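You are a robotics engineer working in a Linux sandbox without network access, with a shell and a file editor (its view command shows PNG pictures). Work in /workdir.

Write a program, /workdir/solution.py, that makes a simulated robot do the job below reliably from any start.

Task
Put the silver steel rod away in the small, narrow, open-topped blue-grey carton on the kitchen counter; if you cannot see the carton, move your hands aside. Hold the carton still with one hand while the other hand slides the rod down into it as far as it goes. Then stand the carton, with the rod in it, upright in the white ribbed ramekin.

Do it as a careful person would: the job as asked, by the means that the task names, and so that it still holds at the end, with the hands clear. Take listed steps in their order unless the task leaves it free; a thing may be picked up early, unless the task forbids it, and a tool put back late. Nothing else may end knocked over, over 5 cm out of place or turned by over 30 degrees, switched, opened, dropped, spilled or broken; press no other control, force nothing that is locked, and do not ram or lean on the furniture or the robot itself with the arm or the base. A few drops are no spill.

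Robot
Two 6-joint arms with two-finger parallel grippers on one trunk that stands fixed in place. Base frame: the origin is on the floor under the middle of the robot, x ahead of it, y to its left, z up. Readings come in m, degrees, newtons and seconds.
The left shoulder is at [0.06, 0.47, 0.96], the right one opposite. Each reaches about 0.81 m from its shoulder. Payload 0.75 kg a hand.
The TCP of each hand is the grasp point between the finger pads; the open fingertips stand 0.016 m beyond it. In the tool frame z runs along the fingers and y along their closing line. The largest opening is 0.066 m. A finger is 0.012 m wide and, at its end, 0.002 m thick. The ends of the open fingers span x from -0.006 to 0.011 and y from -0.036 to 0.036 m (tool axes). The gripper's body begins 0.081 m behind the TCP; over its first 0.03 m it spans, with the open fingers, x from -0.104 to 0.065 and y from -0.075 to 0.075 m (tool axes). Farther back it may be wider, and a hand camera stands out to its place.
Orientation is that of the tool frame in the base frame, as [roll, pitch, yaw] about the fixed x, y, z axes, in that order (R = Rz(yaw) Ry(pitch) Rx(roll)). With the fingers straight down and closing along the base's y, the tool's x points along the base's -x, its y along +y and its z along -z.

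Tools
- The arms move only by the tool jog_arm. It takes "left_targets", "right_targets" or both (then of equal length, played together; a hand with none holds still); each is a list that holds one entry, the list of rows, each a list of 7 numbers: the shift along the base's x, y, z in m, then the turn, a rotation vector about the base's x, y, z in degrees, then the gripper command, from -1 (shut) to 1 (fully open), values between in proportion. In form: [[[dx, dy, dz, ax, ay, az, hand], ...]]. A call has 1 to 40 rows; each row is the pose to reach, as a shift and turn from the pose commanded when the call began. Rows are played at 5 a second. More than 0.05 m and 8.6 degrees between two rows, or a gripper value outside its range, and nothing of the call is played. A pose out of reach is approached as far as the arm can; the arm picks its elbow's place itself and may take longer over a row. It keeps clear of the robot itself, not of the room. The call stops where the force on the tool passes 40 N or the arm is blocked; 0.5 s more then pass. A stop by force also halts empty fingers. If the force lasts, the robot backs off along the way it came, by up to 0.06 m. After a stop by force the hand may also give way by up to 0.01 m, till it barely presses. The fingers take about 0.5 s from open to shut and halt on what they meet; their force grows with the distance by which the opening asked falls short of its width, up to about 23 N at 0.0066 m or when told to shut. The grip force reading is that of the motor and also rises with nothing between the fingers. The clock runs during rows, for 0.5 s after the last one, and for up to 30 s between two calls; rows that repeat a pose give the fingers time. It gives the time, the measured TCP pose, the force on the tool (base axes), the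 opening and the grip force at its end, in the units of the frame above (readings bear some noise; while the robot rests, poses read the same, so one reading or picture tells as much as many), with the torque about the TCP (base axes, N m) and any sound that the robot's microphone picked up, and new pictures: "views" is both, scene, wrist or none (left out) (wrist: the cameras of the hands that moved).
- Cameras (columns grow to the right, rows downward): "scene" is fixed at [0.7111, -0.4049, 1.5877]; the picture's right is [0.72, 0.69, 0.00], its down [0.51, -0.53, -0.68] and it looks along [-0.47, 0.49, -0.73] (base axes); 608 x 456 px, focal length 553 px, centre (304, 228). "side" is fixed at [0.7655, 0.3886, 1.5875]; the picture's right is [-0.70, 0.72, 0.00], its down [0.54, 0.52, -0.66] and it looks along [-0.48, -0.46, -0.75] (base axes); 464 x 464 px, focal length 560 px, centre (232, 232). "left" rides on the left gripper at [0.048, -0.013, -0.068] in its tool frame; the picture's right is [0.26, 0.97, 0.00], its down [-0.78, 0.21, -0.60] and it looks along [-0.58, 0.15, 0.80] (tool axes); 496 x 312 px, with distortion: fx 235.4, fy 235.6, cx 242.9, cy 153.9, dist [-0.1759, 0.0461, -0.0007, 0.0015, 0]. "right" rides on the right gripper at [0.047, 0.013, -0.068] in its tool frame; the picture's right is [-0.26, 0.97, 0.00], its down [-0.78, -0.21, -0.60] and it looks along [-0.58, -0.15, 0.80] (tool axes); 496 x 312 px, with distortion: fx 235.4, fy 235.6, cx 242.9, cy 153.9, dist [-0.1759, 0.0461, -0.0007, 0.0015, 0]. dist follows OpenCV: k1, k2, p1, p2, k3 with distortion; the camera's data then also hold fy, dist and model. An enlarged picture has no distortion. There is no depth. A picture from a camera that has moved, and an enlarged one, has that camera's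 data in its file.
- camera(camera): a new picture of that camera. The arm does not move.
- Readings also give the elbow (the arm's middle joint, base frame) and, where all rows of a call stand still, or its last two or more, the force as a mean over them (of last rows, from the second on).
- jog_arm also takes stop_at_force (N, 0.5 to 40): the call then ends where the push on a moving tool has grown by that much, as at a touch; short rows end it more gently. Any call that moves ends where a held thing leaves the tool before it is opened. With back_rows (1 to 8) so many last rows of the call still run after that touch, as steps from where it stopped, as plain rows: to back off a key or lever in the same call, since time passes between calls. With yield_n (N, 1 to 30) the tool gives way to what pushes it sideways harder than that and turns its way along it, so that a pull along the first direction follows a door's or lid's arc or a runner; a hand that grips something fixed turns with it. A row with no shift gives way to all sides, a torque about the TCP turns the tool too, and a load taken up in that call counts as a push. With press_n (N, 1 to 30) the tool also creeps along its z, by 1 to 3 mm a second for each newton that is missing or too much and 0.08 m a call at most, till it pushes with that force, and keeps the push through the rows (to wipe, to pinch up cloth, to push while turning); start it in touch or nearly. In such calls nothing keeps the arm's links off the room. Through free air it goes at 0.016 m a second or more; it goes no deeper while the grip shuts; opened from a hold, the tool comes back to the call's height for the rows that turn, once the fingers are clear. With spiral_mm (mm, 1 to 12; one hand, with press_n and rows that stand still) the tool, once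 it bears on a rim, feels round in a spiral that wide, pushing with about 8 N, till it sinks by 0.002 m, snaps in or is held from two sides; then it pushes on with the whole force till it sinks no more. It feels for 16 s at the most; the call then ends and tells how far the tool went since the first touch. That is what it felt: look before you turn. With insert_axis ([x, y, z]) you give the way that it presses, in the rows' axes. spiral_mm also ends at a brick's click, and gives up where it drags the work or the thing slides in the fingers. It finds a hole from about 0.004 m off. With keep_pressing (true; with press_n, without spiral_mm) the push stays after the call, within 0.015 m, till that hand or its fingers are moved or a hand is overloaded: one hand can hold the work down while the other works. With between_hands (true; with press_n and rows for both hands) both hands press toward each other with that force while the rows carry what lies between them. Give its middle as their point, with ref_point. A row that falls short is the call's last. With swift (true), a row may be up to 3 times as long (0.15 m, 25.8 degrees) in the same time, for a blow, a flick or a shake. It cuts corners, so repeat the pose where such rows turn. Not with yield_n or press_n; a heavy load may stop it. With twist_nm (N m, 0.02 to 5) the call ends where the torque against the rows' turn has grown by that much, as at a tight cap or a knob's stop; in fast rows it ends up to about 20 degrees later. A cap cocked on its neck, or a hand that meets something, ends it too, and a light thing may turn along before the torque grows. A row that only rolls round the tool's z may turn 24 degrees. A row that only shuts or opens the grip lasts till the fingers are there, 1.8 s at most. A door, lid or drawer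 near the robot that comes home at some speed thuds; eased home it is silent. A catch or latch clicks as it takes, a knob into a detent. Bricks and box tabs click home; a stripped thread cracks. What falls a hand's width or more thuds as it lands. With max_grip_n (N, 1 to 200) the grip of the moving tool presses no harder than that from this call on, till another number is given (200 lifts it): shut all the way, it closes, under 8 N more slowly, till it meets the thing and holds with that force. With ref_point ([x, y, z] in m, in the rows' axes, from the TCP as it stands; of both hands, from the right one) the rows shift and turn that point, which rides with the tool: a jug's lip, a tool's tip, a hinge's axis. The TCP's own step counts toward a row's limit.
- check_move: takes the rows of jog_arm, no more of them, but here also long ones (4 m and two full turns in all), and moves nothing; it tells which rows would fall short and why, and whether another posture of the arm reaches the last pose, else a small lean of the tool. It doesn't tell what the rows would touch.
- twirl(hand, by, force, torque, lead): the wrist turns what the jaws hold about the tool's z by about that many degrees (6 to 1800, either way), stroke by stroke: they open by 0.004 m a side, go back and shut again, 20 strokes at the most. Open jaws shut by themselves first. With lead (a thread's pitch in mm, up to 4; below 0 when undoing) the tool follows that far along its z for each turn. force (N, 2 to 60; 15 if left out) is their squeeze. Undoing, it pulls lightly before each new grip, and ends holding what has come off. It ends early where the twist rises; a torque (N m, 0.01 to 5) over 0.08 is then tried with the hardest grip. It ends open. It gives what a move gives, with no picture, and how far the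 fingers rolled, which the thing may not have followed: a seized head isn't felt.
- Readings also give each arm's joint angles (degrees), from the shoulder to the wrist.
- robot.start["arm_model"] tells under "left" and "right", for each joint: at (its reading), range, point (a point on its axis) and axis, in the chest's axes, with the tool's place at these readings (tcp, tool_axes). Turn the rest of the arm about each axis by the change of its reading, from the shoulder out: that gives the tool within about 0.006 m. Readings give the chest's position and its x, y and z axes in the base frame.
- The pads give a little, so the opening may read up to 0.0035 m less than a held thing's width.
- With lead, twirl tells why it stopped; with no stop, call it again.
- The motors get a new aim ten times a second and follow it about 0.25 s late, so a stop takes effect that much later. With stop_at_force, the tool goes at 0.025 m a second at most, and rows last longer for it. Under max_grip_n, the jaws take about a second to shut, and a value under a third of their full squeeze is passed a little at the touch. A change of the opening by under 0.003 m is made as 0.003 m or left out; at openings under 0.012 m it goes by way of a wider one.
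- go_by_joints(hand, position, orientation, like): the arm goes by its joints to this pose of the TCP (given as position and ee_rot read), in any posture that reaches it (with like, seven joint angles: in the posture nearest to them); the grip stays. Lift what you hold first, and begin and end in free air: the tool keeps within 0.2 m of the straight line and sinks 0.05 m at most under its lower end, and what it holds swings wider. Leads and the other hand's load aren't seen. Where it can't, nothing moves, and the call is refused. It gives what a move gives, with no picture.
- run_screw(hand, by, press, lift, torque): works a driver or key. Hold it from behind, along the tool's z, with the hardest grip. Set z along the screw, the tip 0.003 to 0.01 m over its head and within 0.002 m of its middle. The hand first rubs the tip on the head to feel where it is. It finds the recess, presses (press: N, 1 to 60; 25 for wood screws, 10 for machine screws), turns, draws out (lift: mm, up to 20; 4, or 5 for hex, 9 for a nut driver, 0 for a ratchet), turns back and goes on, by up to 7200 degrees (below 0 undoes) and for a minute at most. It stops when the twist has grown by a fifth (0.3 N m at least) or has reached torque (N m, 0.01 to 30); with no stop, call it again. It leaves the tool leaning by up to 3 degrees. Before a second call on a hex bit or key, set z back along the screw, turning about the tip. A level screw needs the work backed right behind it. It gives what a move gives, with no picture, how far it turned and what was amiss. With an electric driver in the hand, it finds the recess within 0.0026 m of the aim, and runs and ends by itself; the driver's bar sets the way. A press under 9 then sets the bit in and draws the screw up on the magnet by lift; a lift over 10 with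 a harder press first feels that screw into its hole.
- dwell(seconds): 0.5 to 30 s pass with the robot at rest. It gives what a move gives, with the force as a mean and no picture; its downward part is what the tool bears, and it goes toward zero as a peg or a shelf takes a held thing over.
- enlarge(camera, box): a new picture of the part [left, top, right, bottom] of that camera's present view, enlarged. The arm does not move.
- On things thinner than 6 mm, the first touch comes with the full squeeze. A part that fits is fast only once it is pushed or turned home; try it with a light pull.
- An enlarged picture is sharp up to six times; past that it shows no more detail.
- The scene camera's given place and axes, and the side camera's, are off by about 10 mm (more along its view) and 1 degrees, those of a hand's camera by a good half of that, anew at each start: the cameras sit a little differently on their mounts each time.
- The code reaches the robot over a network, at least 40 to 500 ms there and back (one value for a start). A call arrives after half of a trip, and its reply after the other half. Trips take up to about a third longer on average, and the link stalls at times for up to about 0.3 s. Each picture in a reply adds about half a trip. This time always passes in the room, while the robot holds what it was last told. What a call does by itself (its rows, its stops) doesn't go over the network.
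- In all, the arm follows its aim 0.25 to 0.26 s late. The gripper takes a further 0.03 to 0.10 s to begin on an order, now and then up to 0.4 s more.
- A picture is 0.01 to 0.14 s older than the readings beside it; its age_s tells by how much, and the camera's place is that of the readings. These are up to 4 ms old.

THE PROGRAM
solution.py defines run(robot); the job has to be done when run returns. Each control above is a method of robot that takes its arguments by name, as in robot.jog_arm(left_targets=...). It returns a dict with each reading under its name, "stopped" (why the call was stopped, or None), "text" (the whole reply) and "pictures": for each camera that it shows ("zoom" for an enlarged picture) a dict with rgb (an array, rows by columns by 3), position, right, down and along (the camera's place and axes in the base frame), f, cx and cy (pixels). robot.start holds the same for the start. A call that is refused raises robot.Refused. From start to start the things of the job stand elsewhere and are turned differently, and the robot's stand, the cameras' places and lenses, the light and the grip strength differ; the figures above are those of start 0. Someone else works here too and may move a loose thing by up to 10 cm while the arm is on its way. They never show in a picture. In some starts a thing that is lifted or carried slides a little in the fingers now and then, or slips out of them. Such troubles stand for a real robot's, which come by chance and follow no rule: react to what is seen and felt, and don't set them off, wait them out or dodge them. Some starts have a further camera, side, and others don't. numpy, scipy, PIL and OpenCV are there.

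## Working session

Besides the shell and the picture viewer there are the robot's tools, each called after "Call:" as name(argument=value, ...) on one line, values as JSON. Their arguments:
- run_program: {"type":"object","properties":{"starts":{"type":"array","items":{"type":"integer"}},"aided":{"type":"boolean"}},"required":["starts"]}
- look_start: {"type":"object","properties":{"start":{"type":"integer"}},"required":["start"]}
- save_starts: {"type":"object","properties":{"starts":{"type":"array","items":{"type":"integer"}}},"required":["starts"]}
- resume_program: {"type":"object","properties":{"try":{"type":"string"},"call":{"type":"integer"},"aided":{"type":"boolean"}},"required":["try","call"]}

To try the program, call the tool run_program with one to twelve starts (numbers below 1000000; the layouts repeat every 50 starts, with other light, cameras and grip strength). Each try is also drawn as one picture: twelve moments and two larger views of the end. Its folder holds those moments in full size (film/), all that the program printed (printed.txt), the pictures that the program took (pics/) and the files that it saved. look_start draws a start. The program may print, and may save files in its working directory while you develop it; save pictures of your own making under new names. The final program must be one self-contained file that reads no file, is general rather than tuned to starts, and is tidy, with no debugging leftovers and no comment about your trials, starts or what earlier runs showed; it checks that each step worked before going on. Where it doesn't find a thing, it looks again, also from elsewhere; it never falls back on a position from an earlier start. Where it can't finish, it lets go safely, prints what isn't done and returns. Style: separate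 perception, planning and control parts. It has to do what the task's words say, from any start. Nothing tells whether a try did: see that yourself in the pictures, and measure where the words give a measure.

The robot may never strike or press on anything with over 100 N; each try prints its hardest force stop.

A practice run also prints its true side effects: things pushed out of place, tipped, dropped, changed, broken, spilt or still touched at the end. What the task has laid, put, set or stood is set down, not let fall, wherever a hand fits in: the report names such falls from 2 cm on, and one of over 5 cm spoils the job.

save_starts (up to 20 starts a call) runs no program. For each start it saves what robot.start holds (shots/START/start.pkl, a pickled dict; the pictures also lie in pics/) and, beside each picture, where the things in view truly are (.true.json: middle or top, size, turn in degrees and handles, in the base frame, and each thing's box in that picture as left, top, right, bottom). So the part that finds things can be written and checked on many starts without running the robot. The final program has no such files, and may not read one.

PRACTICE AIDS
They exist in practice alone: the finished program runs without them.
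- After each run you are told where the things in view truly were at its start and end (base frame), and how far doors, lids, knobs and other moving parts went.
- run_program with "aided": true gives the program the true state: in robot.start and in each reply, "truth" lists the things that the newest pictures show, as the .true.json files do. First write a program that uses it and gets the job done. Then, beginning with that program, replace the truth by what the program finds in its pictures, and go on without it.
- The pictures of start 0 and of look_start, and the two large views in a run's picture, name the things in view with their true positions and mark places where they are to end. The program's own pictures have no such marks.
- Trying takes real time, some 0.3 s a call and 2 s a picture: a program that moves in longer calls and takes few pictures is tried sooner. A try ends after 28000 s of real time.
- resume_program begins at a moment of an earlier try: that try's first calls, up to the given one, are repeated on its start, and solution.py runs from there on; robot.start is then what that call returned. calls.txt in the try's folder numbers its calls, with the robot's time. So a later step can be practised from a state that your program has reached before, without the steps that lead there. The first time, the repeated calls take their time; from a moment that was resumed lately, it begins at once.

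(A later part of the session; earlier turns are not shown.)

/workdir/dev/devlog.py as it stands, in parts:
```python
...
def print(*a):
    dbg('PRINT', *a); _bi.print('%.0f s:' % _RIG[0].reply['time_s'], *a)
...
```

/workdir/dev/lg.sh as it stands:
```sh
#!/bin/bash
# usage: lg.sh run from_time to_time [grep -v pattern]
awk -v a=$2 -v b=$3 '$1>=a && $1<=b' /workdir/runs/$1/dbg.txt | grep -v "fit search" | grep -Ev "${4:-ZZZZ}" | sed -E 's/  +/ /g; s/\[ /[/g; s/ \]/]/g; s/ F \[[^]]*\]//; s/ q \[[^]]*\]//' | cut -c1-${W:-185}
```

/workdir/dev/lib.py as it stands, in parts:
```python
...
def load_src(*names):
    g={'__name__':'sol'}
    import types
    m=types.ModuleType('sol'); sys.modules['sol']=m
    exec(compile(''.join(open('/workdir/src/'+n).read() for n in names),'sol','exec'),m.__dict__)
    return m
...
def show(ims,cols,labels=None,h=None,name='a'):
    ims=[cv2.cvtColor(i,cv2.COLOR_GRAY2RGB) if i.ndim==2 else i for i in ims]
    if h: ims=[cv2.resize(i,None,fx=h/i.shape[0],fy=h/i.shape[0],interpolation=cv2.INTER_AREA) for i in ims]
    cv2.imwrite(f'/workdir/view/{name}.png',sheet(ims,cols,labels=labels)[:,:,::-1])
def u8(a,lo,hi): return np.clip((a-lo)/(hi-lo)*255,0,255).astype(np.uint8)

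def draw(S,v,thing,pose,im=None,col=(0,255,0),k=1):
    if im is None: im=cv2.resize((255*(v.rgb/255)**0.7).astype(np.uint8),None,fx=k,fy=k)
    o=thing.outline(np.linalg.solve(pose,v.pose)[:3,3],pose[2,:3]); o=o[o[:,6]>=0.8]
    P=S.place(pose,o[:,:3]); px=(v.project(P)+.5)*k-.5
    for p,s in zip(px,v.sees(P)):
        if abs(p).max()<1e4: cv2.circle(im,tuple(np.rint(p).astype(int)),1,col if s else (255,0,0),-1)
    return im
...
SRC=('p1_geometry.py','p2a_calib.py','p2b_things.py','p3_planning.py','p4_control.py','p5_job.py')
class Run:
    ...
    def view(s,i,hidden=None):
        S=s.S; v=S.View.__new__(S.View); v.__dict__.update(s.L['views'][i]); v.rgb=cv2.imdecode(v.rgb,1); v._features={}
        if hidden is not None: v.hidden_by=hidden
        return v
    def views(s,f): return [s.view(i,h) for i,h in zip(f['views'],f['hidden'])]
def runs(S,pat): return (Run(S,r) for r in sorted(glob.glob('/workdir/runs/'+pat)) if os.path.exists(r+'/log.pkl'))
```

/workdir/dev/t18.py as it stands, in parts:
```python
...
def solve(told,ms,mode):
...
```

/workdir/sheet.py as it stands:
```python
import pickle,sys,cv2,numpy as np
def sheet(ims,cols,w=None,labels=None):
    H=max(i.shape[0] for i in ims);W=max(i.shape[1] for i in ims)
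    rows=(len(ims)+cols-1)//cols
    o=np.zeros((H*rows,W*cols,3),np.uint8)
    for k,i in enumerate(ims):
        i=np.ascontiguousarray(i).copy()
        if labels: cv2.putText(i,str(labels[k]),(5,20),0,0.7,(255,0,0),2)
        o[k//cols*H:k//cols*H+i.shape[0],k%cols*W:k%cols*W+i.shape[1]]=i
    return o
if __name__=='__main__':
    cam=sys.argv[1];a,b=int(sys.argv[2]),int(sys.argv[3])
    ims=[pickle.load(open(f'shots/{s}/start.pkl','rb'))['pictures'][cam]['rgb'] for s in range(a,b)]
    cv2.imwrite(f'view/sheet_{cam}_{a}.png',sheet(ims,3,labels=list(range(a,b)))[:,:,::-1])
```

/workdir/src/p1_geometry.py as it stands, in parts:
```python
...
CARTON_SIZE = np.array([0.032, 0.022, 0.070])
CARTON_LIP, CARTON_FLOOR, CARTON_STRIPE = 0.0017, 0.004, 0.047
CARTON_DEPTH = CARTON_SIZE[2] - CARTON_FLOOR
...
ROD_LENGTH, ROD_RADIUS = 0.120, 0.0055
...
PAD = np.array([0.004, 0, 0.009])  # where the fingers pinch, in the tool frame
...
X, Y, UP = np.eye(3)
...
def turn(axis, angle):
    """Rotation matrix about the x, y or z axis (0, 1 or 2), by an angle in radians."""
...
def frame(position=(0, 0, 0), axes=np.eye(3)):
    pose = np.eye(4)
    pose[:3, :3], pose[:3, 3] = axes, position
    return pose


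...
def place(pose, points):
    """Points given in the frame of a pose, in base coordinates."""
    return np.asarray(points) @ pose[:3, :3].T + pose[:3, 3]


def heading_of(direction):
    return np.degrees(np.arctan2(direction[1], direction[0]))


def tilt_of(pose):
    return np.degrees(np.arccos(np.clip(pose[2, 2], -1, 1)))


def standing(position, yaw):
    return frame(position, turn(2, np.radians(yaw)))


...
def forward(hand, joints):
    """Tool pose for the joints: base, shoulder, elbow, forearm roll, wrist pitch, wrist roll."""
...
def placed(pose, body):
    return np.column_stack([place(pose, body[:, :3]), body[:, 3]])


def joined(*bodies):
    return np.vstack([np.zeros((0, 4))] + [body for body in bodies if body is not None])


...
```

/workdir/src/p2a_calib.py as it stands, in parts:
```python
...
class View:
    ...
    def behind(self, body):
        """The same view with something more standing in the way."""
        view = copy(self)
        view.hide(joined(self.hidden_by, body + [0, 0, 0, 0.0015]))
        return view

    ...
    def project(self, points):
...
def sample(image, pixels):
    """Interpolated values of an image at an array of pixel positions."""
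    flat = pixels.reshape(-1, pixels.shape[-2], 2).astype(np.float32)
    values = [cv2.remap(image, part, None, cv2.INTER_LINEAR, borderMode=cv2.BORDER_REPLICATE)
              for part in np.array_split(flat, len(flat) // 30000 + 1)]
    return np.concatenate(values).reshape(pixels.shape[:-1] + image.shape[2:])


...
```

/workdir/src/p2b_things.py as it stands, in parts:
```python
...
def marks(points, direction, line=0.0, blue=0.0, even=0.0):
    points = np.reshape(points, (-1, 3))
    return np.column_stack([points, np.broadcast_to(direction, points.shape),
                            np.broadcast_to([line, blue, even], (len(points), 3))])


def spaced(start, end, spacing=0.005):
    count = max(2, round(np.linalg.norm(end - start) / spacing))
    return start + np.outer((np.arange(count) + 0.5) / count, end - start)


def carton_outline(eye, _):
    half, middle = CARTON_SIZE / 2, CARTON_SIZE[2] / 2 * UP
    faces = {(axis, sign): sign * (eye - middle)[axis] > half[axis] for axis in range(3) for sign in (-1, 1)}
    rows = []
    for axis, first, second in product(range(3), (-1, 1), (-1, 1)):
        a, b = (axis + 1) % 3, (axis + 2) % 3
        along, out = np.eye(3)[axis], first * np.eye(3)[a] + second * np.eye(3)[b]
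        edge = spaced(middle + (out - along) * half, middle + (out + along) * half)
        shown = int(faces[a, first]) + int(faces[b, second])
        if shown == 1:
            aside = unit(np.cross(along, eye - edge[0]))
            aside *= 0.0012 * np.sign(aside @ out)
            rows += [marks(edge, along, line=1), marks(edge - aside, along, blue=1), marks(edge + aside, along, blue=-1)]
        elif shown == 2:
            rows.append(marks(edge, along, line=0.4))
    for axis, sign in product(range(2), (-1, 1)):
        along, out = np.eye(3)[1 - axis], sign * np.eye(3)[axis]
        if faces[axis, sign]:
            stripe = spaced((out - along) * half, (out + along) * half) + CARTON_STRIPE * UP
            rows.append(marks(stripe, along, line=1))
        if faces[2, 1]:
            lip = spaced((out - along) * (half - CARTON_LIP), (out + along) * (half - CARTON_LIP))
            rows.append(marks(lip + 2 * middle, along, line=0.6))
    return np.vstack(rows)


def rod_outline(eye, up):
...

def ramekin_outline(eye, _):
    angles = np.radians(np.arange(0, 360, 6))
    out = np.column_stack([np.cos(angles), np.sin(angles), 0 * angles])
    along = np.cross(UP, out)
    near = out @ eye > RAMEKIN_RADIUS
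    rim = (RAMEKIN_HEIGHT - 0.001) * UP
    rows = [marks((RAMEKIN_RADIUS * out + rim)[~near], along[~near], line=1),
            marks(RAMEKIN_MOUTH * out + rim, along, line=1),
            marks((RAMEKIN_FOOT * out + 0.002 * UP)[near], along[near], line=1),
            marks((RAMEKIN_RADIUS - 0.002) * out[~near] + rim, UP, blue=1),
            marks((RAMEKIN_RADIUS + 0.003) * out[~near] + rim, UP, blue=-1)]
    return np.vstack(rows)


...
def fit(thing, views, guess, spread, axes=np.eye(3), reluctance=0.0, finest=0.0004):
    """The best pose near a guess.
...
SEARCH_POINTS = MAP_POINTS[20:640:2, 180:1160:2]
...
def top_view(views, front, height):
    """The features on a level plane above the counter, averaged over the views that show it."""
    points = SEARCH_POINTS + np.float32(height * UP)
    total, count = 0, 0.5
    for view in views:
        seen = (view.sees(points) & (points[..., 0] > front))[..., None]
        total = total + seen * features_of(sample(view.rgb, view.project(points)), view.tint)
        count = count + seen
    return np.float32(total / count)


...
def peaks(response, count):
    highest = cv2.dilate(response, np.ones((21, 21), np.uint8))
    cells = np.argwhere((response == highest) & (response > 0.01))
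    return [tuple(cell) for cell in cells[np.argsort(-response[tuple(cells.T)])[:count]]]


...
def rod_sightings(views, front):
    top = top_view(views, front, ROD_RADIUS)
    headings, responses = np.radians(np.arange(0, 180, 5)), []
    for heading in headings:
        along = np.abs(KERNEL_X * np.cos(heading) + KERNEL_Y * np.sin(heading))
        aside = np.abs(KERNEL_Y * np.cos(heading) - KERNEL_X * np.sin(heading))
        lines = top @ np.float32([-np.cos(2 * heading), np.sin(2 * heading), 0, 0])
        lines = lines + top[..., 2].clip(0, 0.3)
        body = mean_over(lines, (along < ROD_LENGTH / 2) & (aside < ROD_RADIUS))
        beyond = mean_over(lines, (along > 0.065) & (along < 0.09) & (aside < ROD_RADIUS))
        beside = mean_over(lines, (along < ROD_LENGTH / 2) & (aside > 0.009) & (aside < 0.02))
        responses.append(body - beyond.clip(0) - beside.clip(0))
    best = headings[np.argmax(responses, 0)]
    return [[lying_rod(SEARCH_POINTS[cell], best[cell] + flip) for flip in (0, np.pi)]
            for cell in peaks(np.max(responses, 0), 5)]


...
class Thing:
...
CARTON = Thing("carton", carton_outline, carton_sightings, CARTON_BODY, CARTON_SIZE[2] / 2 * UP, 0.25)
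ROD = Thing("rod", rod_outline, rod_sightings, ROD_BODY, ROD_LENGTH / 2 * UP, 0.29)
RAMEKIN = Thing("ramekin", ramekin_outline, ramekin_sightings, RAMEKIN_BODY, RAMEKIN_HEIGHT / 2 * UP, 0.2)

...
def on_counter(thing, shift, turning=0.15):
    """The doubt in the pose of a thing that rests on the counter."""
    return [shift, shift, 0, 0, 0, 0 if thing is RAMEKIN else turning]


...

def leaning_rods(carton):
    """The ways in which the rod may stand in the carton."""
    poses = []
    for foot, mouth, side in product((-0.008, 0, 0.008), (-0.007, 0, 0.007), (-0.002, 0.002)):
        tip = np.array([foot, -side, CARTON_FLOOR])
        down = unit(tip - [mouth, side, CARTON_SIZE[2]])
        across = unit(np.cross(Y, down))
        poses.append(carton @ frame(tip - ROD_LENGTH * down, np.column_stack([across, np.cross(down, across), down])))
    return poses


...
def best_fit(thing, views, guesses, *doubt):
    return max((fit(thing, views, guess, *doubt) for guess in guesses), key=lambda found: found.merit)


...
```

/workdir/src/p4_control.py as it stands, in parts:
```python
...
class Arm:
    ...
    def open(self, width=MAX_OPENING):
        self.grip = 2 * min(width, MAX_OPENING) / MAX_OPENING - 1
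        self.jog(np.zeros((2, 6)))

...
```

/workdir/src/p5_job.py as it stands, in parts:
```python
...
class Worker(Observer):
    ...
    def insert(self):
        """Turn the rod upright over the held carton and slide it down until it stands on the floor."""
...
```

```bash
cd /workdir; cat > dev/v.py <<'E'
import sys; sys.path.insert(0,'dev')
from lib import *
S=load_src(*SRC)
ims=[];labs=[]
for spec in sys.argv[2:]:
    run,idx=spec.split(':'); R=Run(S,run)
    for i in map(int,idx.split(',')):
        v=R.view(i); im=(255*(v.rgb/255)**0.7).astype(np.uint8)
        F=[f for f in R.fits if i in f['views']]
        if F:
            f=F[-1]; v.hidden_by=f['hidden'][f['views'].index(i)]; im=draw(S,v,R.things.get(f['thing'],S.ROD),f['pose'])
        ims.append(im); labs.append(f'{run[4:]} {i}')
show(ims,int(sys.argv[1]),labs,h=312)
E
W=150 dev/lg.sh 015_start15 560 586 | grep -E "fit|at"; python dev/v.py 3 015_start15:85,86,52,55,56,57 015_start14:61,75,77
```

```text
 575.6 #235 right at [0.4553 -0.1078 0.9801] miss [-0.8 -1.6 -15.8] [-1.8 1.4 -0.2] w 0.0592
 575.6 fit shift_of carton [83, 84] q 0.53 seen 1.00 m 0.41 mid [0.4523 -0.0573 0.901] z [0.62 -0.785 0.] yaw 38 d [0.1 0.6 0.] [0. -0. 0.3] TRUE [-1.
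 578.2 #238 right at [0.4628 -0.0992 0.9565] miss [-0. 0.7 2.1] [0. -0.1 -0.2] w 0.0592
 580.2 #239 right at [0.4647 -0.0982 0.9459] miss [-0.6 -0.9 -0.1] [0.2 0. 0.] w 0.0592
 580.2 fit shift_of carton [85, 86] q 0.62 seen 0.90 m 0.46 mid [0.4533 -0.0584 0.901] z [0.623 -0.782 0.] yaw 39 d [1.1 -1.1 0.] [0. -0. 0.2] TRUE [0
 582.8 #242 right at [0.4637 -0.0818 0.9159] miss [-0.9 -0.5 -1.] [0.2 0.1 0.] w 0.0592
 584.8 #243 right at [0.466 -0.0763 0.9164] miss [1.5 -0.7 9.2] [0. -0.8 -0.3] w 0.0592
```

View /workdir/view/a.png

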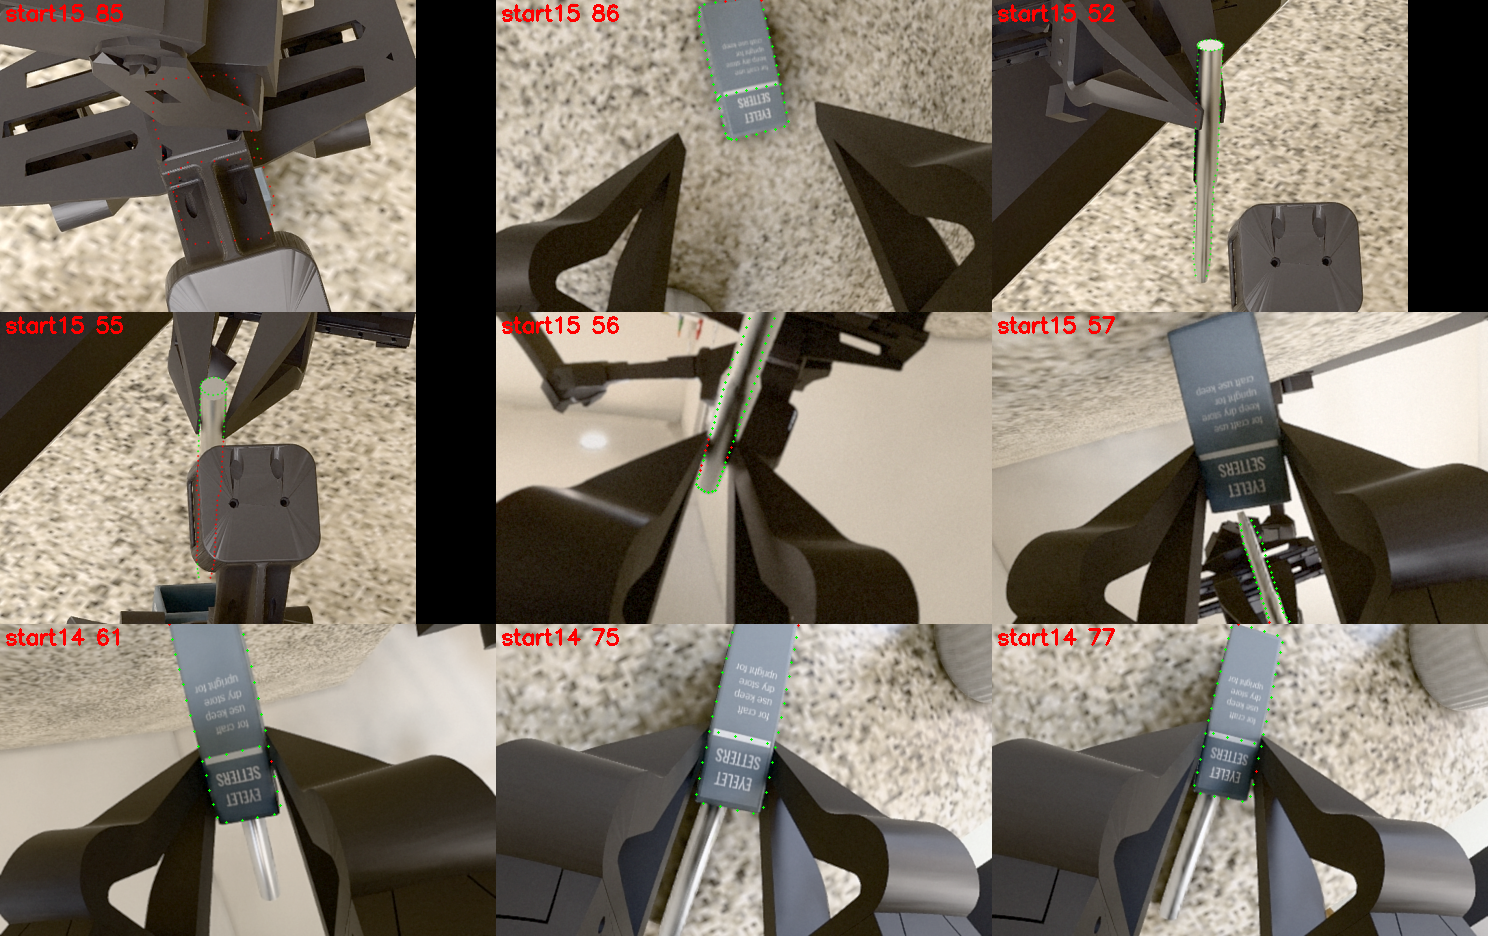

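```bash
cd /workdir; python - <<'E'
p='/workdir/src/p2b_things.py'; s=open(p).read()
s=s.replace('''def ramekin_outline(eye, _):''','''def rod_head_outline(eye, up):
    """The part of the rod that sticks out of the carton."""
    outline = rod_outline(eye, up)
    return outline[outline[:, 2] < ROD_LENGTH - CARTON_DEPTH - 0.003]


def ramekin_outline(eye, _):''')
s=s.replace('''RAMEKIN = Thing(''','''ROD_HEAD = replace(ROD, outline=rod_head_outline, least_merit=0.22)
RAMEKIN = Thing(''')
open(p,'w').write(s)
E
cat > dev/t35.py <<'E'
import sys; sys.path.insert(0,'dev')
from lib import *
S=load_src(*SRC)
rows=[]
for pat in sys.argv[1:]:
 for R in runs(S,pat):
    carton=None
    for f in R.fits:
        if f['thing']=='carton' and f['quality']>.35 and f['who'][0]!='search' and (f['who'][0]!='examine' or f['call']!=last[0] and 0 or f['quality']>.4): carton=f['pose']; ct=f['truth']
        last=(f['call'],)
        if f['who'][0]=='rod_in_carton':
            V=R.views(f); t=f['truth']
            d=np.linalg.norm(np.array(t['centre'])-ct['centre'])
            r=S.best_fit(S.ROD_HEAD,V,S.leaning_rods(carton),S.IN_CARTON,carton[:3,:3],.004)
            old=f['quality']*f['seen']/(f['seen']+.3)
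            e=S.place(r.pose,S.ROD.middle)-S.place(carton,S.CARTON.middle)-t['centre']+np.array(ct['centre'])
            print('IN ' if d<.05 else 'out',R.name[4:],''.join(v.name[0] for v in V),'tilt %.0f old %.2f new %.2f seen %.2f e %.0f'%(S.tilt_of(carton),old,r.merit,r.seen,1000*np.linalg.norm(e)),flush=True)
E
(python dev/t35.py '014_*' '015_start1[0-3]' > /tmp/a.txt & python dev/t35.py '015_start1[4-8]' > /tmp/b.txt; wait); sort -k1,1 -k9,9n /tmp/a.txt /tmp/b.txt
```

```text
IN  start10 s tilt 0 old 0.21 new 0.27 seen 1.00 e 1
IN  start14 s tilt 90 old 0.24 new 0.30 seen 1.00 e 17
IN  start17 s tilt 0 old 0.22 new 0.30 seen 1.00 e 1
IN  start13 s tilt 0 old 0.23 new 0.31 seen 1.00 e 6
IN  start14 s tilt 90 old 0.25 new 0.32 seen 1.00 e 16
IN  start5 sr tilt 3 old 0.23 new 0.33 seen 1.06 e 2
IN  start10 sr tilt 0 old 0.25 new 0.34 seen 1.57 e 2
IN  start12 sr tilt 2 old 0.29 new 0.34 seen 1.97 e 3
IN  start13 sr tilt 1 old 0.28 new 0.34 seen 1.96 e 2
IN  start14 s tilt 90 old 0.25 new 0.34 seen 1.00 e 23
IN  start14 s tilt 90 old 0.26 new 0.34 seen 1.00 e 24
IN  start16 sr tilt 1 old 0.22 new 0.34 seen 1.66 e 3
IN  start18 sr tilt 1 old 0.30 new 0.36 seen 2.00 e 1
IN  start5 s tilt 0 old 0.26 new 0.36 seen 1.00 e 5
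IN  start6 s tilt 0 old 0.26 new 0.36 seen 1.00 e 4
IN  start18 s tilt 0 old 0.27 new 0.37 seen 1.00 e 3
IN  start14 sr tilt 0 old 0.31 new 0.38 seen 1.99 e 4
IN  start6 sr tilt 1 old 0.29 new 0.38 seen 1.96 e 1
IN  start12 s tilt 0 old 0.29 new 0.39 seen 1.00 e 2
IN  start16 s tilt 0 old 0.31 new 0.39 seen 1.00 e 1
IN  start15 s tilt 0 old 0.33 new 0.40 seen 1.00 e 1
IN  start14 s tilt 0 old 0.31 new 0.42 seen 1.00 e 2
IN  start7 sr tilt 0 old 0.36 new 0.42 seen 1.94 e 1
IN  start9 s tilt 0 old 0.34 new 0.43 seen 1.00 e 3
IN  start7 s tilt 0 old 0.35 new 0.44 seen 1.00 e 1
IN  start9 sr tilt 1 old 0.30 new 0.45 seen 1.99 e 0
IN  start15 s tilt 0 old 0.37 new 0.46 seen 1.00 e 2
IN  start11 s tilt 0 old 0.38 new 0.47 seen 1.00 e 1
IN  start15 sr tilt 0 old 0.34 new 0.47 seen 1.98 e 1
IN  start17 s tilt 0 old 0.36 new 0.47 seen 1.00 e 4
IN  start11 sr tilt 1 old 0.36 new 0.48 seen 1.60 e 1
IN  start8 sr tilt 1 old 0.39 new 0.48 seen 1.46 e 3
IN  start9 s tilt 0 old 0.37 new 0.48 seen 1.00 e 3
IN  start9 s tilt 0 old 0.38 new 0.48 seen 1.00 e 1
IN  start17 sr tilt 2 old 0.40 new 0.51 seen 1.54 e 1
IN  start8 s tilt 0 old 0.40 new 0.51 seen 1.00 e 1
IN  start9 s tilt 0 old 0.40 new 0.51 seen 1.00 e 2
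IN  start9 s tilt 0 old 0.41 new 0.51 seen 1.00 e 1
IN  start9 s tilt 0 old 0.41 new 0.52 seen 1.00 e 2
out start15 rrrs tilt 0 old 0.06 new 0.09 seen 4.00 e 323
out start15 rrls tilt 90 old 0.17 new 0.10 seen 3.55 e 196
out start15 rrls tilt 90 old 0.17 new 0.11 seen 3.56 e 192
out start15 rrrs tilt 90 old 0.17 new 0.11 seen 3.61 e 196
out start15 rrrs tilt 90 old 0.21 new 0.11 seen 3.81 e 197
out start15 sr tilt 2 old 0.12 new 0.12 seen 1.31 e 57
out start15 s tilt 90 old 0.13 new 0.13 seen 1.00 e 192
out start15 s tilt 90 old 0.14 new 0.13 seen 1.00 e 193
out start15 s tilt 90 old 0.14 new 0.13 seen 1.00 e 195
out start15 s tilt 0 old 0.07 new 0.14 seen 1.00 e 319
out start15 s tilt 90 old 0.13 new 0.14 seen 1.00 e 194
```

```bash
cd /workdir; cat > dev/t36.py <<'E'
import sys; sys.path.insert(0,'dev')
from lib import *
S=load_src(*SRC)
R=Run(S,'015_start15'); v=R.view(60); print(v.name,v.rgb.shape,v.focal)
top=S.top_view([v],0.25,S.ROD_RADIUS)
rgb=S.sample(v.rgb,v.project(S.SEARCH_POINTS+S.ROD_RADIUS*S.UP))
im=rgb.copy()
for k,g in enumerate(S.rod_sightings([v],0.25)):
    m=S.place(g[0],S.ROD.middle); c=((m-S.SEARCH_POINTS[0,0])/S.SEARCH_STEP).astype(int); cv2.putText(im,str(k),(int(c[1]),int(c[0])),0,.5,(255,0,0),1); print(m,S.heading_of(g[0][:3,2]))
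show([cv2.resize(x[:200,60:400],None,fx=2,fy=2) for x in (im,u8(top[...,0],-1,1),u8(top[...,2],-.3,.3),v.rgb[100:300,150:490].repeat(1,0))][:3]+[v.rgb],2,h=400)
E
python dev/t36.py
```

```text
scene (456, 608, 3) [506.7 506.7]
[ 0.444 -0.07   0.895] 125.00000000000001
[ 0.448 -0.026  0.895] 130.0
[ 0.512 -0.23   0.895] 90.0
[0.254 0.088 0.895] 85.0
[ 0.446 -0.28   0.895] 119.99999999999999
```

View /workdir/view/a.png

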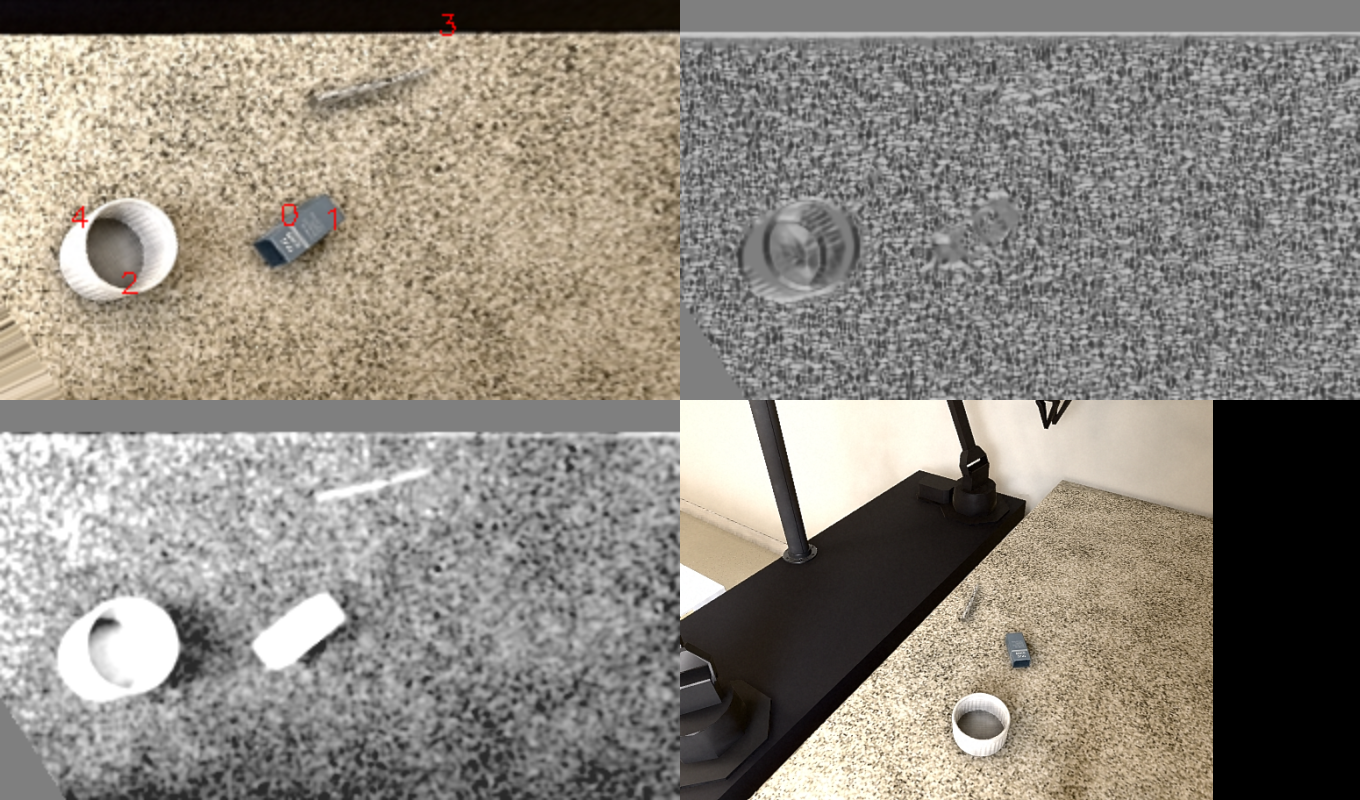

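```bash
cd /workdir; python - <<'E'
p='/workdir/src/p2b_things.py'; s=open(p).read()
s=s.replace("least_merit=0.22)","least_merit=0.21)")
s=s.replace("(points[..., 0] > front))","(points[..., 0] > front + 0.012))")
s=s.replace("for cell in peaks(np.max(responses, 0), 5)]","for cell in peaks(np.max(responses, 0), 8)]")
s=s.replace('''    """The ways in which the rod may stand in the carton."""
    poses = []
    for foot, mouth, side in product((-0.008, 0, 0.008), (-0.007, 0, 0.007), (-0.002, 0.002)):
        tip = np.array([foot, -side, CARTON_FLOOR])
''','''    """The ways in which the rod may rest in the carton. It may have slid out a way if that has fallen."""
    poses, slides = [], [0] if tilt_of(carton) < 60 else [0, 0.013, 0.026, 0.039]
    for slid, foot, mouth, side in product(slides, (0, -0.008, 0.008), (0, -0.007, 0.007), (-0.002, 0.002)):
        tip = np.array([foot, -side, CARTON_FLOOR + slid])
''')
s=s.replace('''def leaning_rods(carton):''','''def swung(tool, pose):
    """Poses of a held thing after it has swung about the pads."""
    pads = tool @ frame(PAD)
    return [pads @ frame(axes=turn(1, angle)) @ np.linalg.solve(pads, pose) for angle in np.arange(-5, 6) * 0.15]


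def leaning_rods(carton):''')
open(p,'w').write(s)
E
cat > dev/t37.py <<'E'
import sys; sys.path.insert(0,'dev')
from lib import *
S=load_src(*SRC)
for pat in sys.argv[1:]:
 for R in runs(S,pat):
    out=[]; done=set()
    for d in R.L['views']:
        T={t['name']:t for t in d['truth'] or []}
        if d['name']!='scene' or d['focal'][0]>700 or not all(k in T for k in ('eyelet setter','ramekin','open eyelet setter carton')): continue
        r=T['eyelet setter']; c=T['open eyelet setter carton']
        key=tuple(np.round(r['centre'][:2]+c['centre'][:2],2))
        if r['centre'][2]>.897 or key in done or d['index']<13: continue
        done.add(key); v=R.view(d['index'])
        body=S.joined(S.placed(S.standing([*T['ramekin']['centre'][:2],.89],0),S.RAMEKIN_BODY),S.placed(S.standing([*c['centre'][:2],.89],c['yaw']),S.CARTON_BODY) if c['tilt']<45 else np.array([[*c['centre'],.035]]))
        front=R.L['worlds'][0][0]
        G=S.rod_sightings([v.behind(body+[0,0,0,.005])],front)
        e=[np.linalg.norm(S.place(g[0],S.ROD.middle)-r['centre']) for g in G]; k=int(np.argmin(e))
        M=[S.best_fit(S.ROD,[v.behind(body)],g,S.on_counter(S.ROD,.005,.05)).merit for g in G]
        out.append('r%d e%.0f m%.2f/%.2f'%(k,1000*e[k],M[k],max(M[:k]+M[k+1:])))
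    print(R.name[4:],' | '.join(out),flush=True)
E
(python dev/t37.py '014_*' '013_*' > /tmp/a.txt & python dev/t37.py '015_*' > /tmp/b.txt; wait); cat /tmp/a.txt /tmp/b.txt
cat > dev/t38.py <<'E'
import sys; sys.path.insert(0,'dev')
from lib import *
S=load_src(*SRC)
R=Run(S,'015_start15'); f=[f for f in R.fits if 55 in f['views']][0]; V=R.views(f)
q,w=V[1].arms['left']; tool=S.forward('left',q+R.L['errors'][6:12])
for g in S.swung(tool,f['guess']):
    r=S.fit(S.ROD,V,g,S.IN_FINGERS,tool[:3,:3],.015); print('%.2f'%r.merit,S.tilt_of(r.pose).round(),(1000*(S.place(r.pose,S.ROD.middle)-f['truth']['centre'])).round())
for pat in ('013_*','014_*','015_*'):
  for R in runs(S,pat):
    for f in R.fits:
        m=f['quality']*f['seen']/(f['seen']+.3)
        if f['who'][0] in('take','slip_in','check_hold') and m<(.26 if f['thing']=='carton' else .31) and (pat>'014' or f['thing']=='carton'): print(R.name,f['who'],f['thing'],f['views'],'%.2f %.2f'%(f['quality'],f['seen']))
E
python dev/t38.py
```

```text
start11 r0 e15 m0.43/0.23 | r0 e7 m0.45/0.21
start5 r0 e13 m0.38/0.22 | r0 e9 m0.36/0.19
start6 r0 e2 m0.43/0.23 | r0 e2 m0.44/0.22
start7 r0 e6 m0.38/0.20 | r0 e6 m0.38/0.20 | r0 e9 m0.33/0.21
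start8 r0 e5 m0.38/0.19 | r0 e5 m0.39/0.21
start9 r0 e2 m0.37/0.16
start0 r0 e3 m0.31/0.18 | r0 e5 m0.31/0.19 | r0 e3 m0.31/0.19
start1 r0 e5 m0.38/0.21 | r0 e4 m0.39/0.22 | r0 e8 m0.39/0.21
start3 r0 e2 m0.41/0.18 | r0 e2 m0.41/0.18
start4 r0 e4 m0.41/0.16 | r0 e6 m0.41/0.18 | r0 e3 m0.43/0.18
start5 r0 e11 m0.38/0.23 | r0 e9 m0.37/0.19
start6 r0 e4 m0.43/0.21 | r0 e1 m0.43/0.23
start10 r0 e2 m0.36/0.17 | r0 e2 m0.36/0.17
start12 r0 e12 m0.38/0.24 | r0 e8 m0.38/0.24 | r0 e10 m0.41/0.25
start13 r0 e8 m0.38/0.20 | r0 e8 m0.38/0.20
start14 r0 e7 m0.33/0.21 | r0 e7 m0.33/0.23 | r0 e55 m0.23/0.21 | r0 e55 m0.24/0.21 | r6 e17 m0.24/0.24 | r2 e20 m0.24/0.24
start15 r0 e9 m0.34/0.20 | r0 e11 m0.29/0.20 | r0 e16 m0.22/0.21 | r0 e16 m0.21/0.21 | r0 e6 m0.31/0.21 | r0 e6 m0.31/0.21
start16 r0 e12 m0.36/0.21 | r0 e12 m0.36/0.19
start17 r0 e3 m0.36/0.21
start18 r0 e8 m0.39/0.20
0.14 137.0 [ 10. -27.   5.]
0.12 145.0 [  9. -24.  -1.]
0.11 154.0 [  8. -17.   0.]
0.16 163.0 [  9. -16.  -3.]
0.14 171.0 [  8. -12.   3.]
0.21 179.0 [ 6. -7. -6.]
0.31 168.0 [  3.  -6. -10.]
0.33 160.0 [ 2. -3. -5.]
0.36 154.0 [ 0.  1. -2.]
0.31 149.0 [-2.  6.  0.]
0.29 143.0 [-3. 10.  4.]
013_start6 ['take'] carton [25, 26] 0.18 0.72
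013_start6 ['check_hold'] carton [27, 28] 0.38 0.62
013_start6 ['check_hold'] carton [31, 32] 0.21 0.75
014_start6 ['take'] carton [24, 25] 0.30 0.74
014_start6 ['slip_in'] carton [30, 31] 0.25 0.76
014_start6 ['slip_in'] carton [30, 31] 0.25 0.75
014_start9 ['take'] rod [30, 31] 0.40 0.89
015_start10 ['take'] rod [44, 45] 0.37 0.60
015_start10 ['slip_in'] rod [46, 47] 0.47 0.55
015_start12 ['take'] rod [64, 65] 0.47 0.42
015_start13 ['slip_in'] carton [28, 29] 0.27 1.09
015_start13 ['slip_in'] carton [28, 29] 0.31 1.09
015_start13 ['take'] rod [44, 45] 0.46 0.43
015_start13 ['slip_in'] rod [46, 47] 0.48 0.42
015_start13 ['slip_in'] rod [46, 47] 0.46 0.43
015_start14 ['slip_in'] rod [46, 47] 0.39 1.01
015_start15 ['slip_in'] rod [55, 56, 57] 0.25 1.62
015_start15 ['slip_in'] rod [55, 56, 57] 0.30 1.52
015_start15 ['take'] rod [208, 209] 0.37 1.08
015_start15 ['slip_in'] rod [212, 213] 0.34 1.45
015_start15 ['slip_in'] rod [212, 213] 0.34 1.46
015_start15 ['slip_in'] rod [252, 253] 0.36 1.47
015_start16 ['take'] carton [24, 25] 0.14 0.71
015_start16 ['slip_in'] carton [26, 27] 0.22 0.88
015_start16 ['slip_in'] carton [26, 27] 0.23 0.72
015_start16 ['slip_in'] carton [28, 29] 0.20 0.73
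015_start16 ['slip_in'] carton [28, 29] 0.20 0.72
015_start16 ['take'] rod [44, 45] 0.37 1.11
015_start17 ['take'] rod [30, 31] 0.39 1.02
015_start17 ['slip_in'] rod [32, 33] 0.35 0.94
015_start17 ['slip_in'] rod [32, 33] 0.36 0.93
015_start18 ['take'] rod [30, 31] 0.40 0.95
```

```bash
cd /workdir; python dev/v.py 4 015_start16:24,25,26,27 014_start6:24,25,30,31 015_start13:28,29 015_start17:32,33
```

```text
(no output)
```

View /workdir/view/a.png

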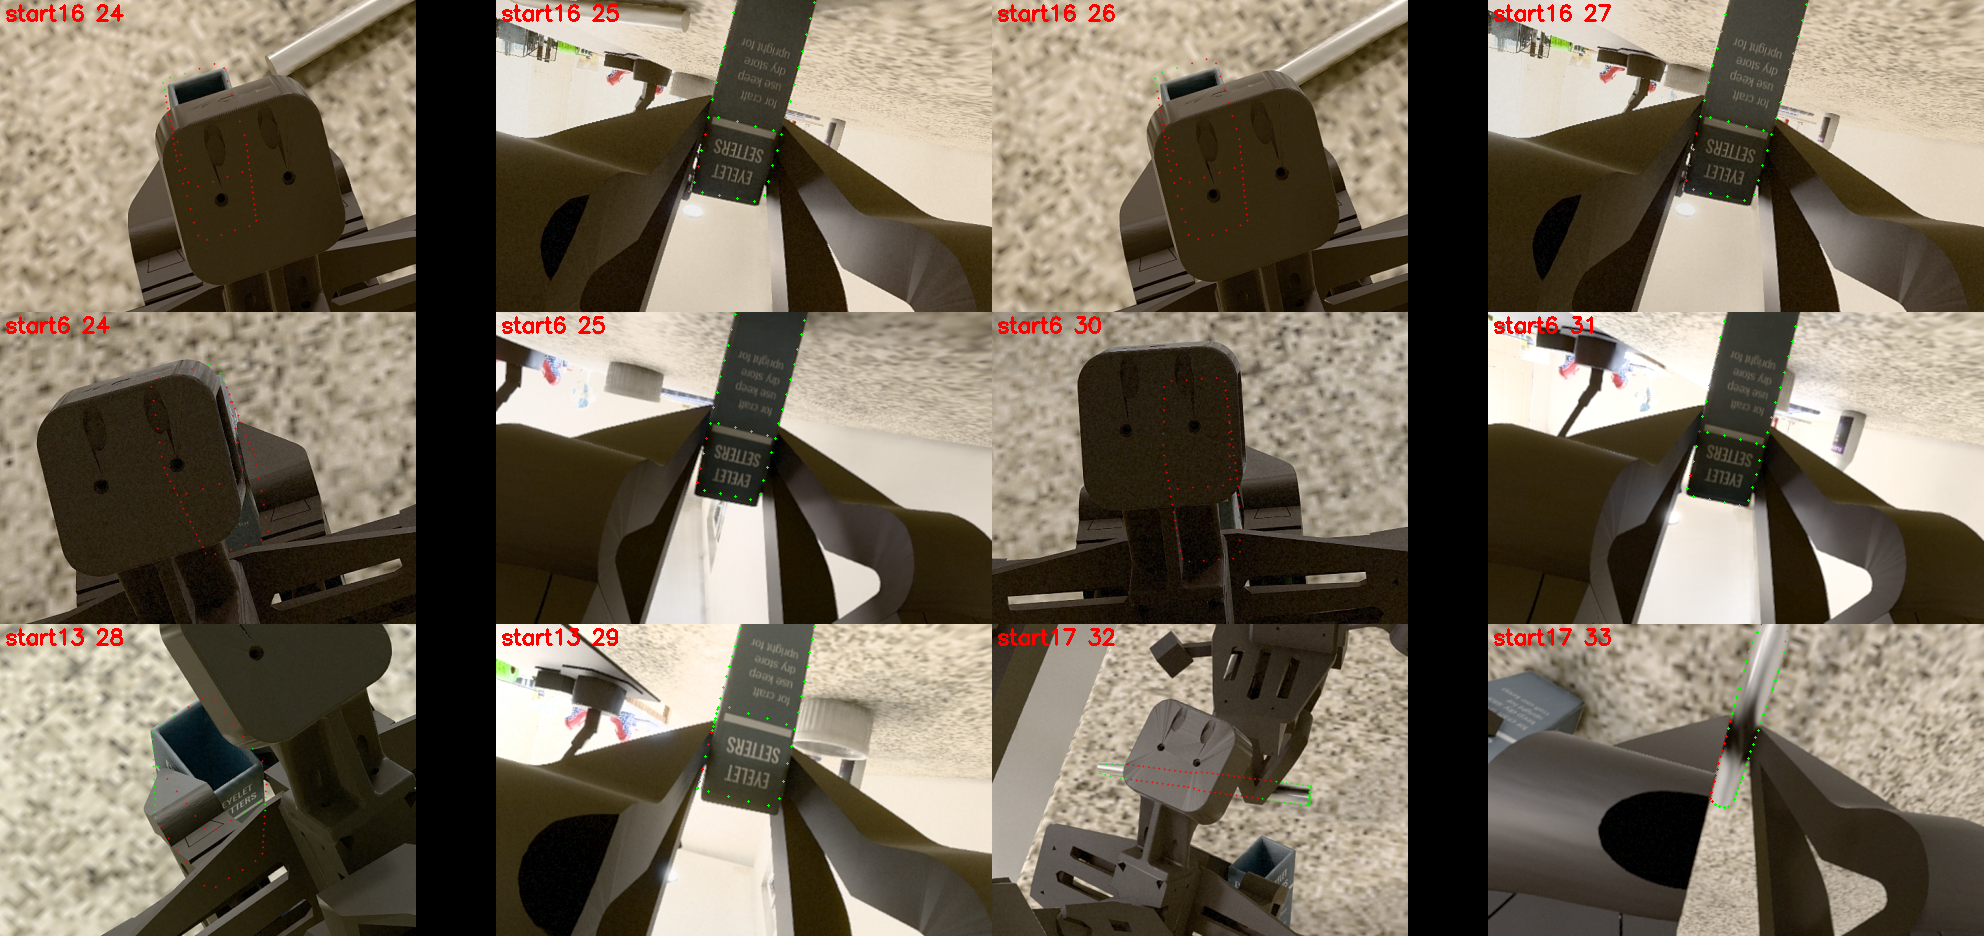

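```bash
cd /workdir; cat > dev/t39.py <<'E'
import sys; sys.path.insert(0,'dev')
from lib import *
S=load_src(*SRC)
ims=[]
for run,i in (('015_start14',73),('015_start14',75),('015_start15',86),('014_start6',25),('015_start16',25),('015_start15',23)):
    R=Run(S,run); f=[f for f in R.fits if i in f['views']][-1]; v=R.view(i)
    if f['quality']>.4: pose=S.fit(S.CARTON,[v],f['pose'],[.002]*3+[.02]*3).pose
    else: pose=f['pose']
    eye=np.linalg.solve(pose,v.pose)[:3,3]
    for ax in (0,1):
        if abs(eye[ax])<.03: continue
        h=S.CARTON_SIZE/2
        u,z=np.meshgrid(np.arange(-.02,.02,.0002),np.arange(.075,.025,-.0002))
        P=np.zeros(u.shape+(3,)); P[...,ax]=np.sign(eye[ax])*h[ax]; P[...,1-ax]=u; P[...,2]=z
        im=S.sample(v.rgb,v.project(S.place(pose,P))); g=im[:,70:130].mean((1,2))
        k=np.gradient(g); a=100+np.argmax(k[100:170]); b=100+np.argmin(k[100:170]); print(run,i,ax,z[a,0].round(4),z[b,0].round(4)); ims.append((255*(im/255)**.6).astype(np.uint8))
show(ims,len(ims))
E
python dev/t39.py
```

```text
015_start14 73 0 0.0474 0.0452
015_start14 75 0 0.0472 0.0448
015_start15 86 0 0.0474 0.045
015_start15 86 1 0.0476 0.0454
014_start6 25 0 0.0498 0.0476
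015_start16 25 0 0.0494 0.0472
015_start15 23 1 0.049 0.0466
```

View /workdir/view/a.png

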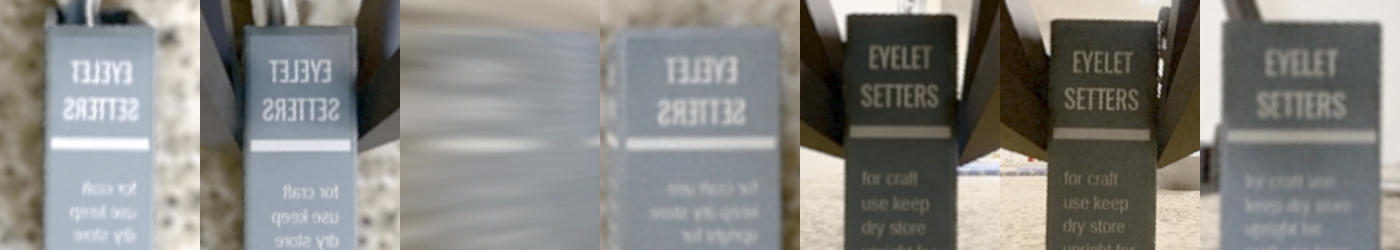

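```bash
cd /workdir; python - <<'E'
p='/workdir/src/p1_geometry.py'; s=open(p).read()
s=s.replace("CARTON_LIP, CARTON_FLOOR, CARTON_STRIPE = 0.0017, 0.004, 0.047","CARTON_LIP, CARTON_FLOOR, CARTON_STRIPE = 0.0017, 0.004, (0.0450, 0.0474)")
open(p,'w').write(s)
p='/workdir/src/p2b_things.py'; s=open(p).read()
s=s.replace('''            stripe = spaced((out - along) * half, (out + along) * half) + CARTON_STRIPE * UP
            rows.append(marks(stripe, along, line=1))
''','''            foot = spaced((out - 0.9 * along) * half, (out + 0.9 * along) * half)
            rows += [marks(foot + height * UP, along, line=SW) for height in CARTON_STRIPE]
''')
s=s.replace("marks(edge - aside, along, blue=1), marks(edge + aside, along, blue=-1)]","marks(edge - aside, along, blue=BW), marks(edge + aside, along, blue=-BW)]")
s=s.replace("def carton_outline","SW, BW = 1, 1\ndef carton_outline")
open(p,'w').write(s)
E
cat > dev/t40.py <<'E'
import sys; sys.path.insert(0,'dev')
from lib import *
from collections import defaultdict
S=load_src(*SRC)
VAR=eval(sys.argv[1]); D=defaultdict(list)
for pat in sys.argv[2:]:
  for R in runs(S,pat):
    seen=set()
    for f in R.fits:
        if f['thing']!='carton' or f['who'][0]=='search' or tuple(f['views']) in seen: continue
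        seen.add(tuple(f['views'])); V=R.views(f); t=f['truth']
        ok=np.linalg.norm((S.place(f['pose'],S.CARTON.middle)-t['centre']))<.013 and abs(S.tilt_of(f['pose'])-t['tilt'])<20
        for k,(S.SW,S.BW) in enumerate(VAR):
            r=S.fit(S.CARTON,V,f['guess'],f['spread'],f['axes'],{'slip_in':.015,'take':.01}.get(f['who'][0],0))
            D[f['who'][0],ok,k].append(r.merit)
for k in sorted(D):
    v=np.sort(D[k]); print(k,VAR[k[2]],len(v),(v[:7] if k[1] else v[::-1][:7]).round(2),np.median(v).round(2))
E
(python dev/t40.py '[(1,1),(1,.5),(1.5,.5)]' '014_start[56]' '015_start1[036]' > /tmp/a.txt & python dev/t40.py '[(1,1),(1,.5),(1.5,.5)]' '015_start1[45]' > /tmp/b.txt; wait); cat /tmp/a.txt; echo; cat /tmp/b.txt
```

```text
('examine', np.False_, 0) (1, 1) 4 [0.16 0.14 0.14 0.07] 0.14
('examine', np.False_, 1) (1, 0.5) 4 [0.22 0.17 0.13 0.09] 0.15
('examine', np.False_, 2) (1.5, 0.5) 4 [0.23 0.15 0.12 0.08] 0.13
('examine', np.True_, 0) (1, 1) 16 [0.36 0.38 0.38 0.39 0.39 0.41 0.42] 0.43
('examine', np.True_, 1) (1, 0.5) 16 [0.36 0.36 0.37 0.37 0.37 0.37 0.38] 0.38
('examine', np.True_, 2) (1.5, 0.5) 16 [0.36 0.36 0.37 0.37 0.37 0.37 0.38] 0.38
('shift_of', np.True_, 0) (1, 1) 20 [0.34 0.35 0.36 0.38 0.38 0.41 0.41] 0.47
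('shift_of', np.True_, 1) (1, 0.5) 20 [0.32 0.33 0.37 0.38 0.4  0.4  0.41] 0.43
('shift_of', np.True_, 2) (1.5, 0.5) 20 [0.33 0.36 0.36 0.38 0.4  0.4  0.41] 0.43
('slip_in', np.True_, 0) (1, 1) 26 [0.15 0.17 0.19 0.23 0.24 0.25 0.32] 0.38
('slip_in', np.True_, 1) (1, 0.5) 26 [0.22 0.25 0.25 0.27 0.31 0.31 0.31] 0.36
('slip_in', np.True_, 2) (1.5, 0.5) 26 [0.24 0.25 0.25 0.28 0.29 0.3  0.32] 0.36
('take', np.True_, 0) (1, 1) 10 [0.1  0.21 0.33 0.35 0.38 0.41 0.41] 0.4
('take', np.True_, 1) (1, 0.5) 10 [0.14 0.24 0.31 0.34 0.35 0.36 0.37] 0.36
('take', np.True_, 2) (1.5, 0.5) 10 [0.15 0.24 0.3  0.33 0.34 0.35 0.35] 0.34

('examine', np.False_, 0) (1, 1) 16 [0.39 0.26 0.23 0.22 0.21 0.19 0.13] 0.13
('examine', np.False_, 1) (1, 0.5) 16 [0.37 0.36 0.36 0.36 0.24 0.19 0.15] 0.15
('examine', np.False_, 2) (1.5, 0.5) 16 [0.37 0.36 0.36 0.35 0.25 0.19 0.16] 0.16
('examine', np.True_, 0) (1, 1) 16 [0.33 0.34 0.35 0.37 0.37 0.39 0.42] 0.45
('examine', np.True_, 1) (1, 0.5) 16 [0.3  0.31 0.32 0.32 0.33 0.36 0.39] 0.39
('examine', np.True_, 2) (1.5, 0.5) 16 [0.31 0.32 0.32 0.32 0.33 0.37 0.39] 0.39
('shift_of', np.True_, 0) (1, 1) 30 [0.36 0.37 0.4  0.42 0.43 0.44 0.44] 0.46
('shift_of', np.True_, 1) (1, 0.5) 30 [0.34 0.36 0.36 0.37 0.39 0.39 0.4 ] 0.43
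('shift_of', np.True_, 2) (1.5, 0.5) 30 [0.35 0.36 0.37 0.38 0.4  0.4  0.4 ] 0.42
('slip_in', np.True_, 0) (1, 1) 19 [0.34 0.35 0.38 0.39 0.4  0.41 0.41] 0.43
('slip_in', np.True_, 1) (1, 0.5) 19 [0.33 0.33 0.36 0.36 0.38 0.38 0.38] 0.38
('slip_in', np.True_, 2) (1.5, 0.5) 19 [0.33 0.34 0.35 0.36 0.36 0.37 0.38] 0.38
('take', np.True_, 0) (1, 1) 12 [0.35 0.37 0.4  0.4  0.4  0.41 0.42] 0.41
('take', np.True_, 1) (1, 0.5) 12 [0.33 0.33 0.34 0.36 0.36 0.37 0.38] 0.37
('take', np.True_, 2) (1.5, 0.5) 12 [0.32 0.32 0.33 0.36 0.36 0.37 0.38] 0.38
```

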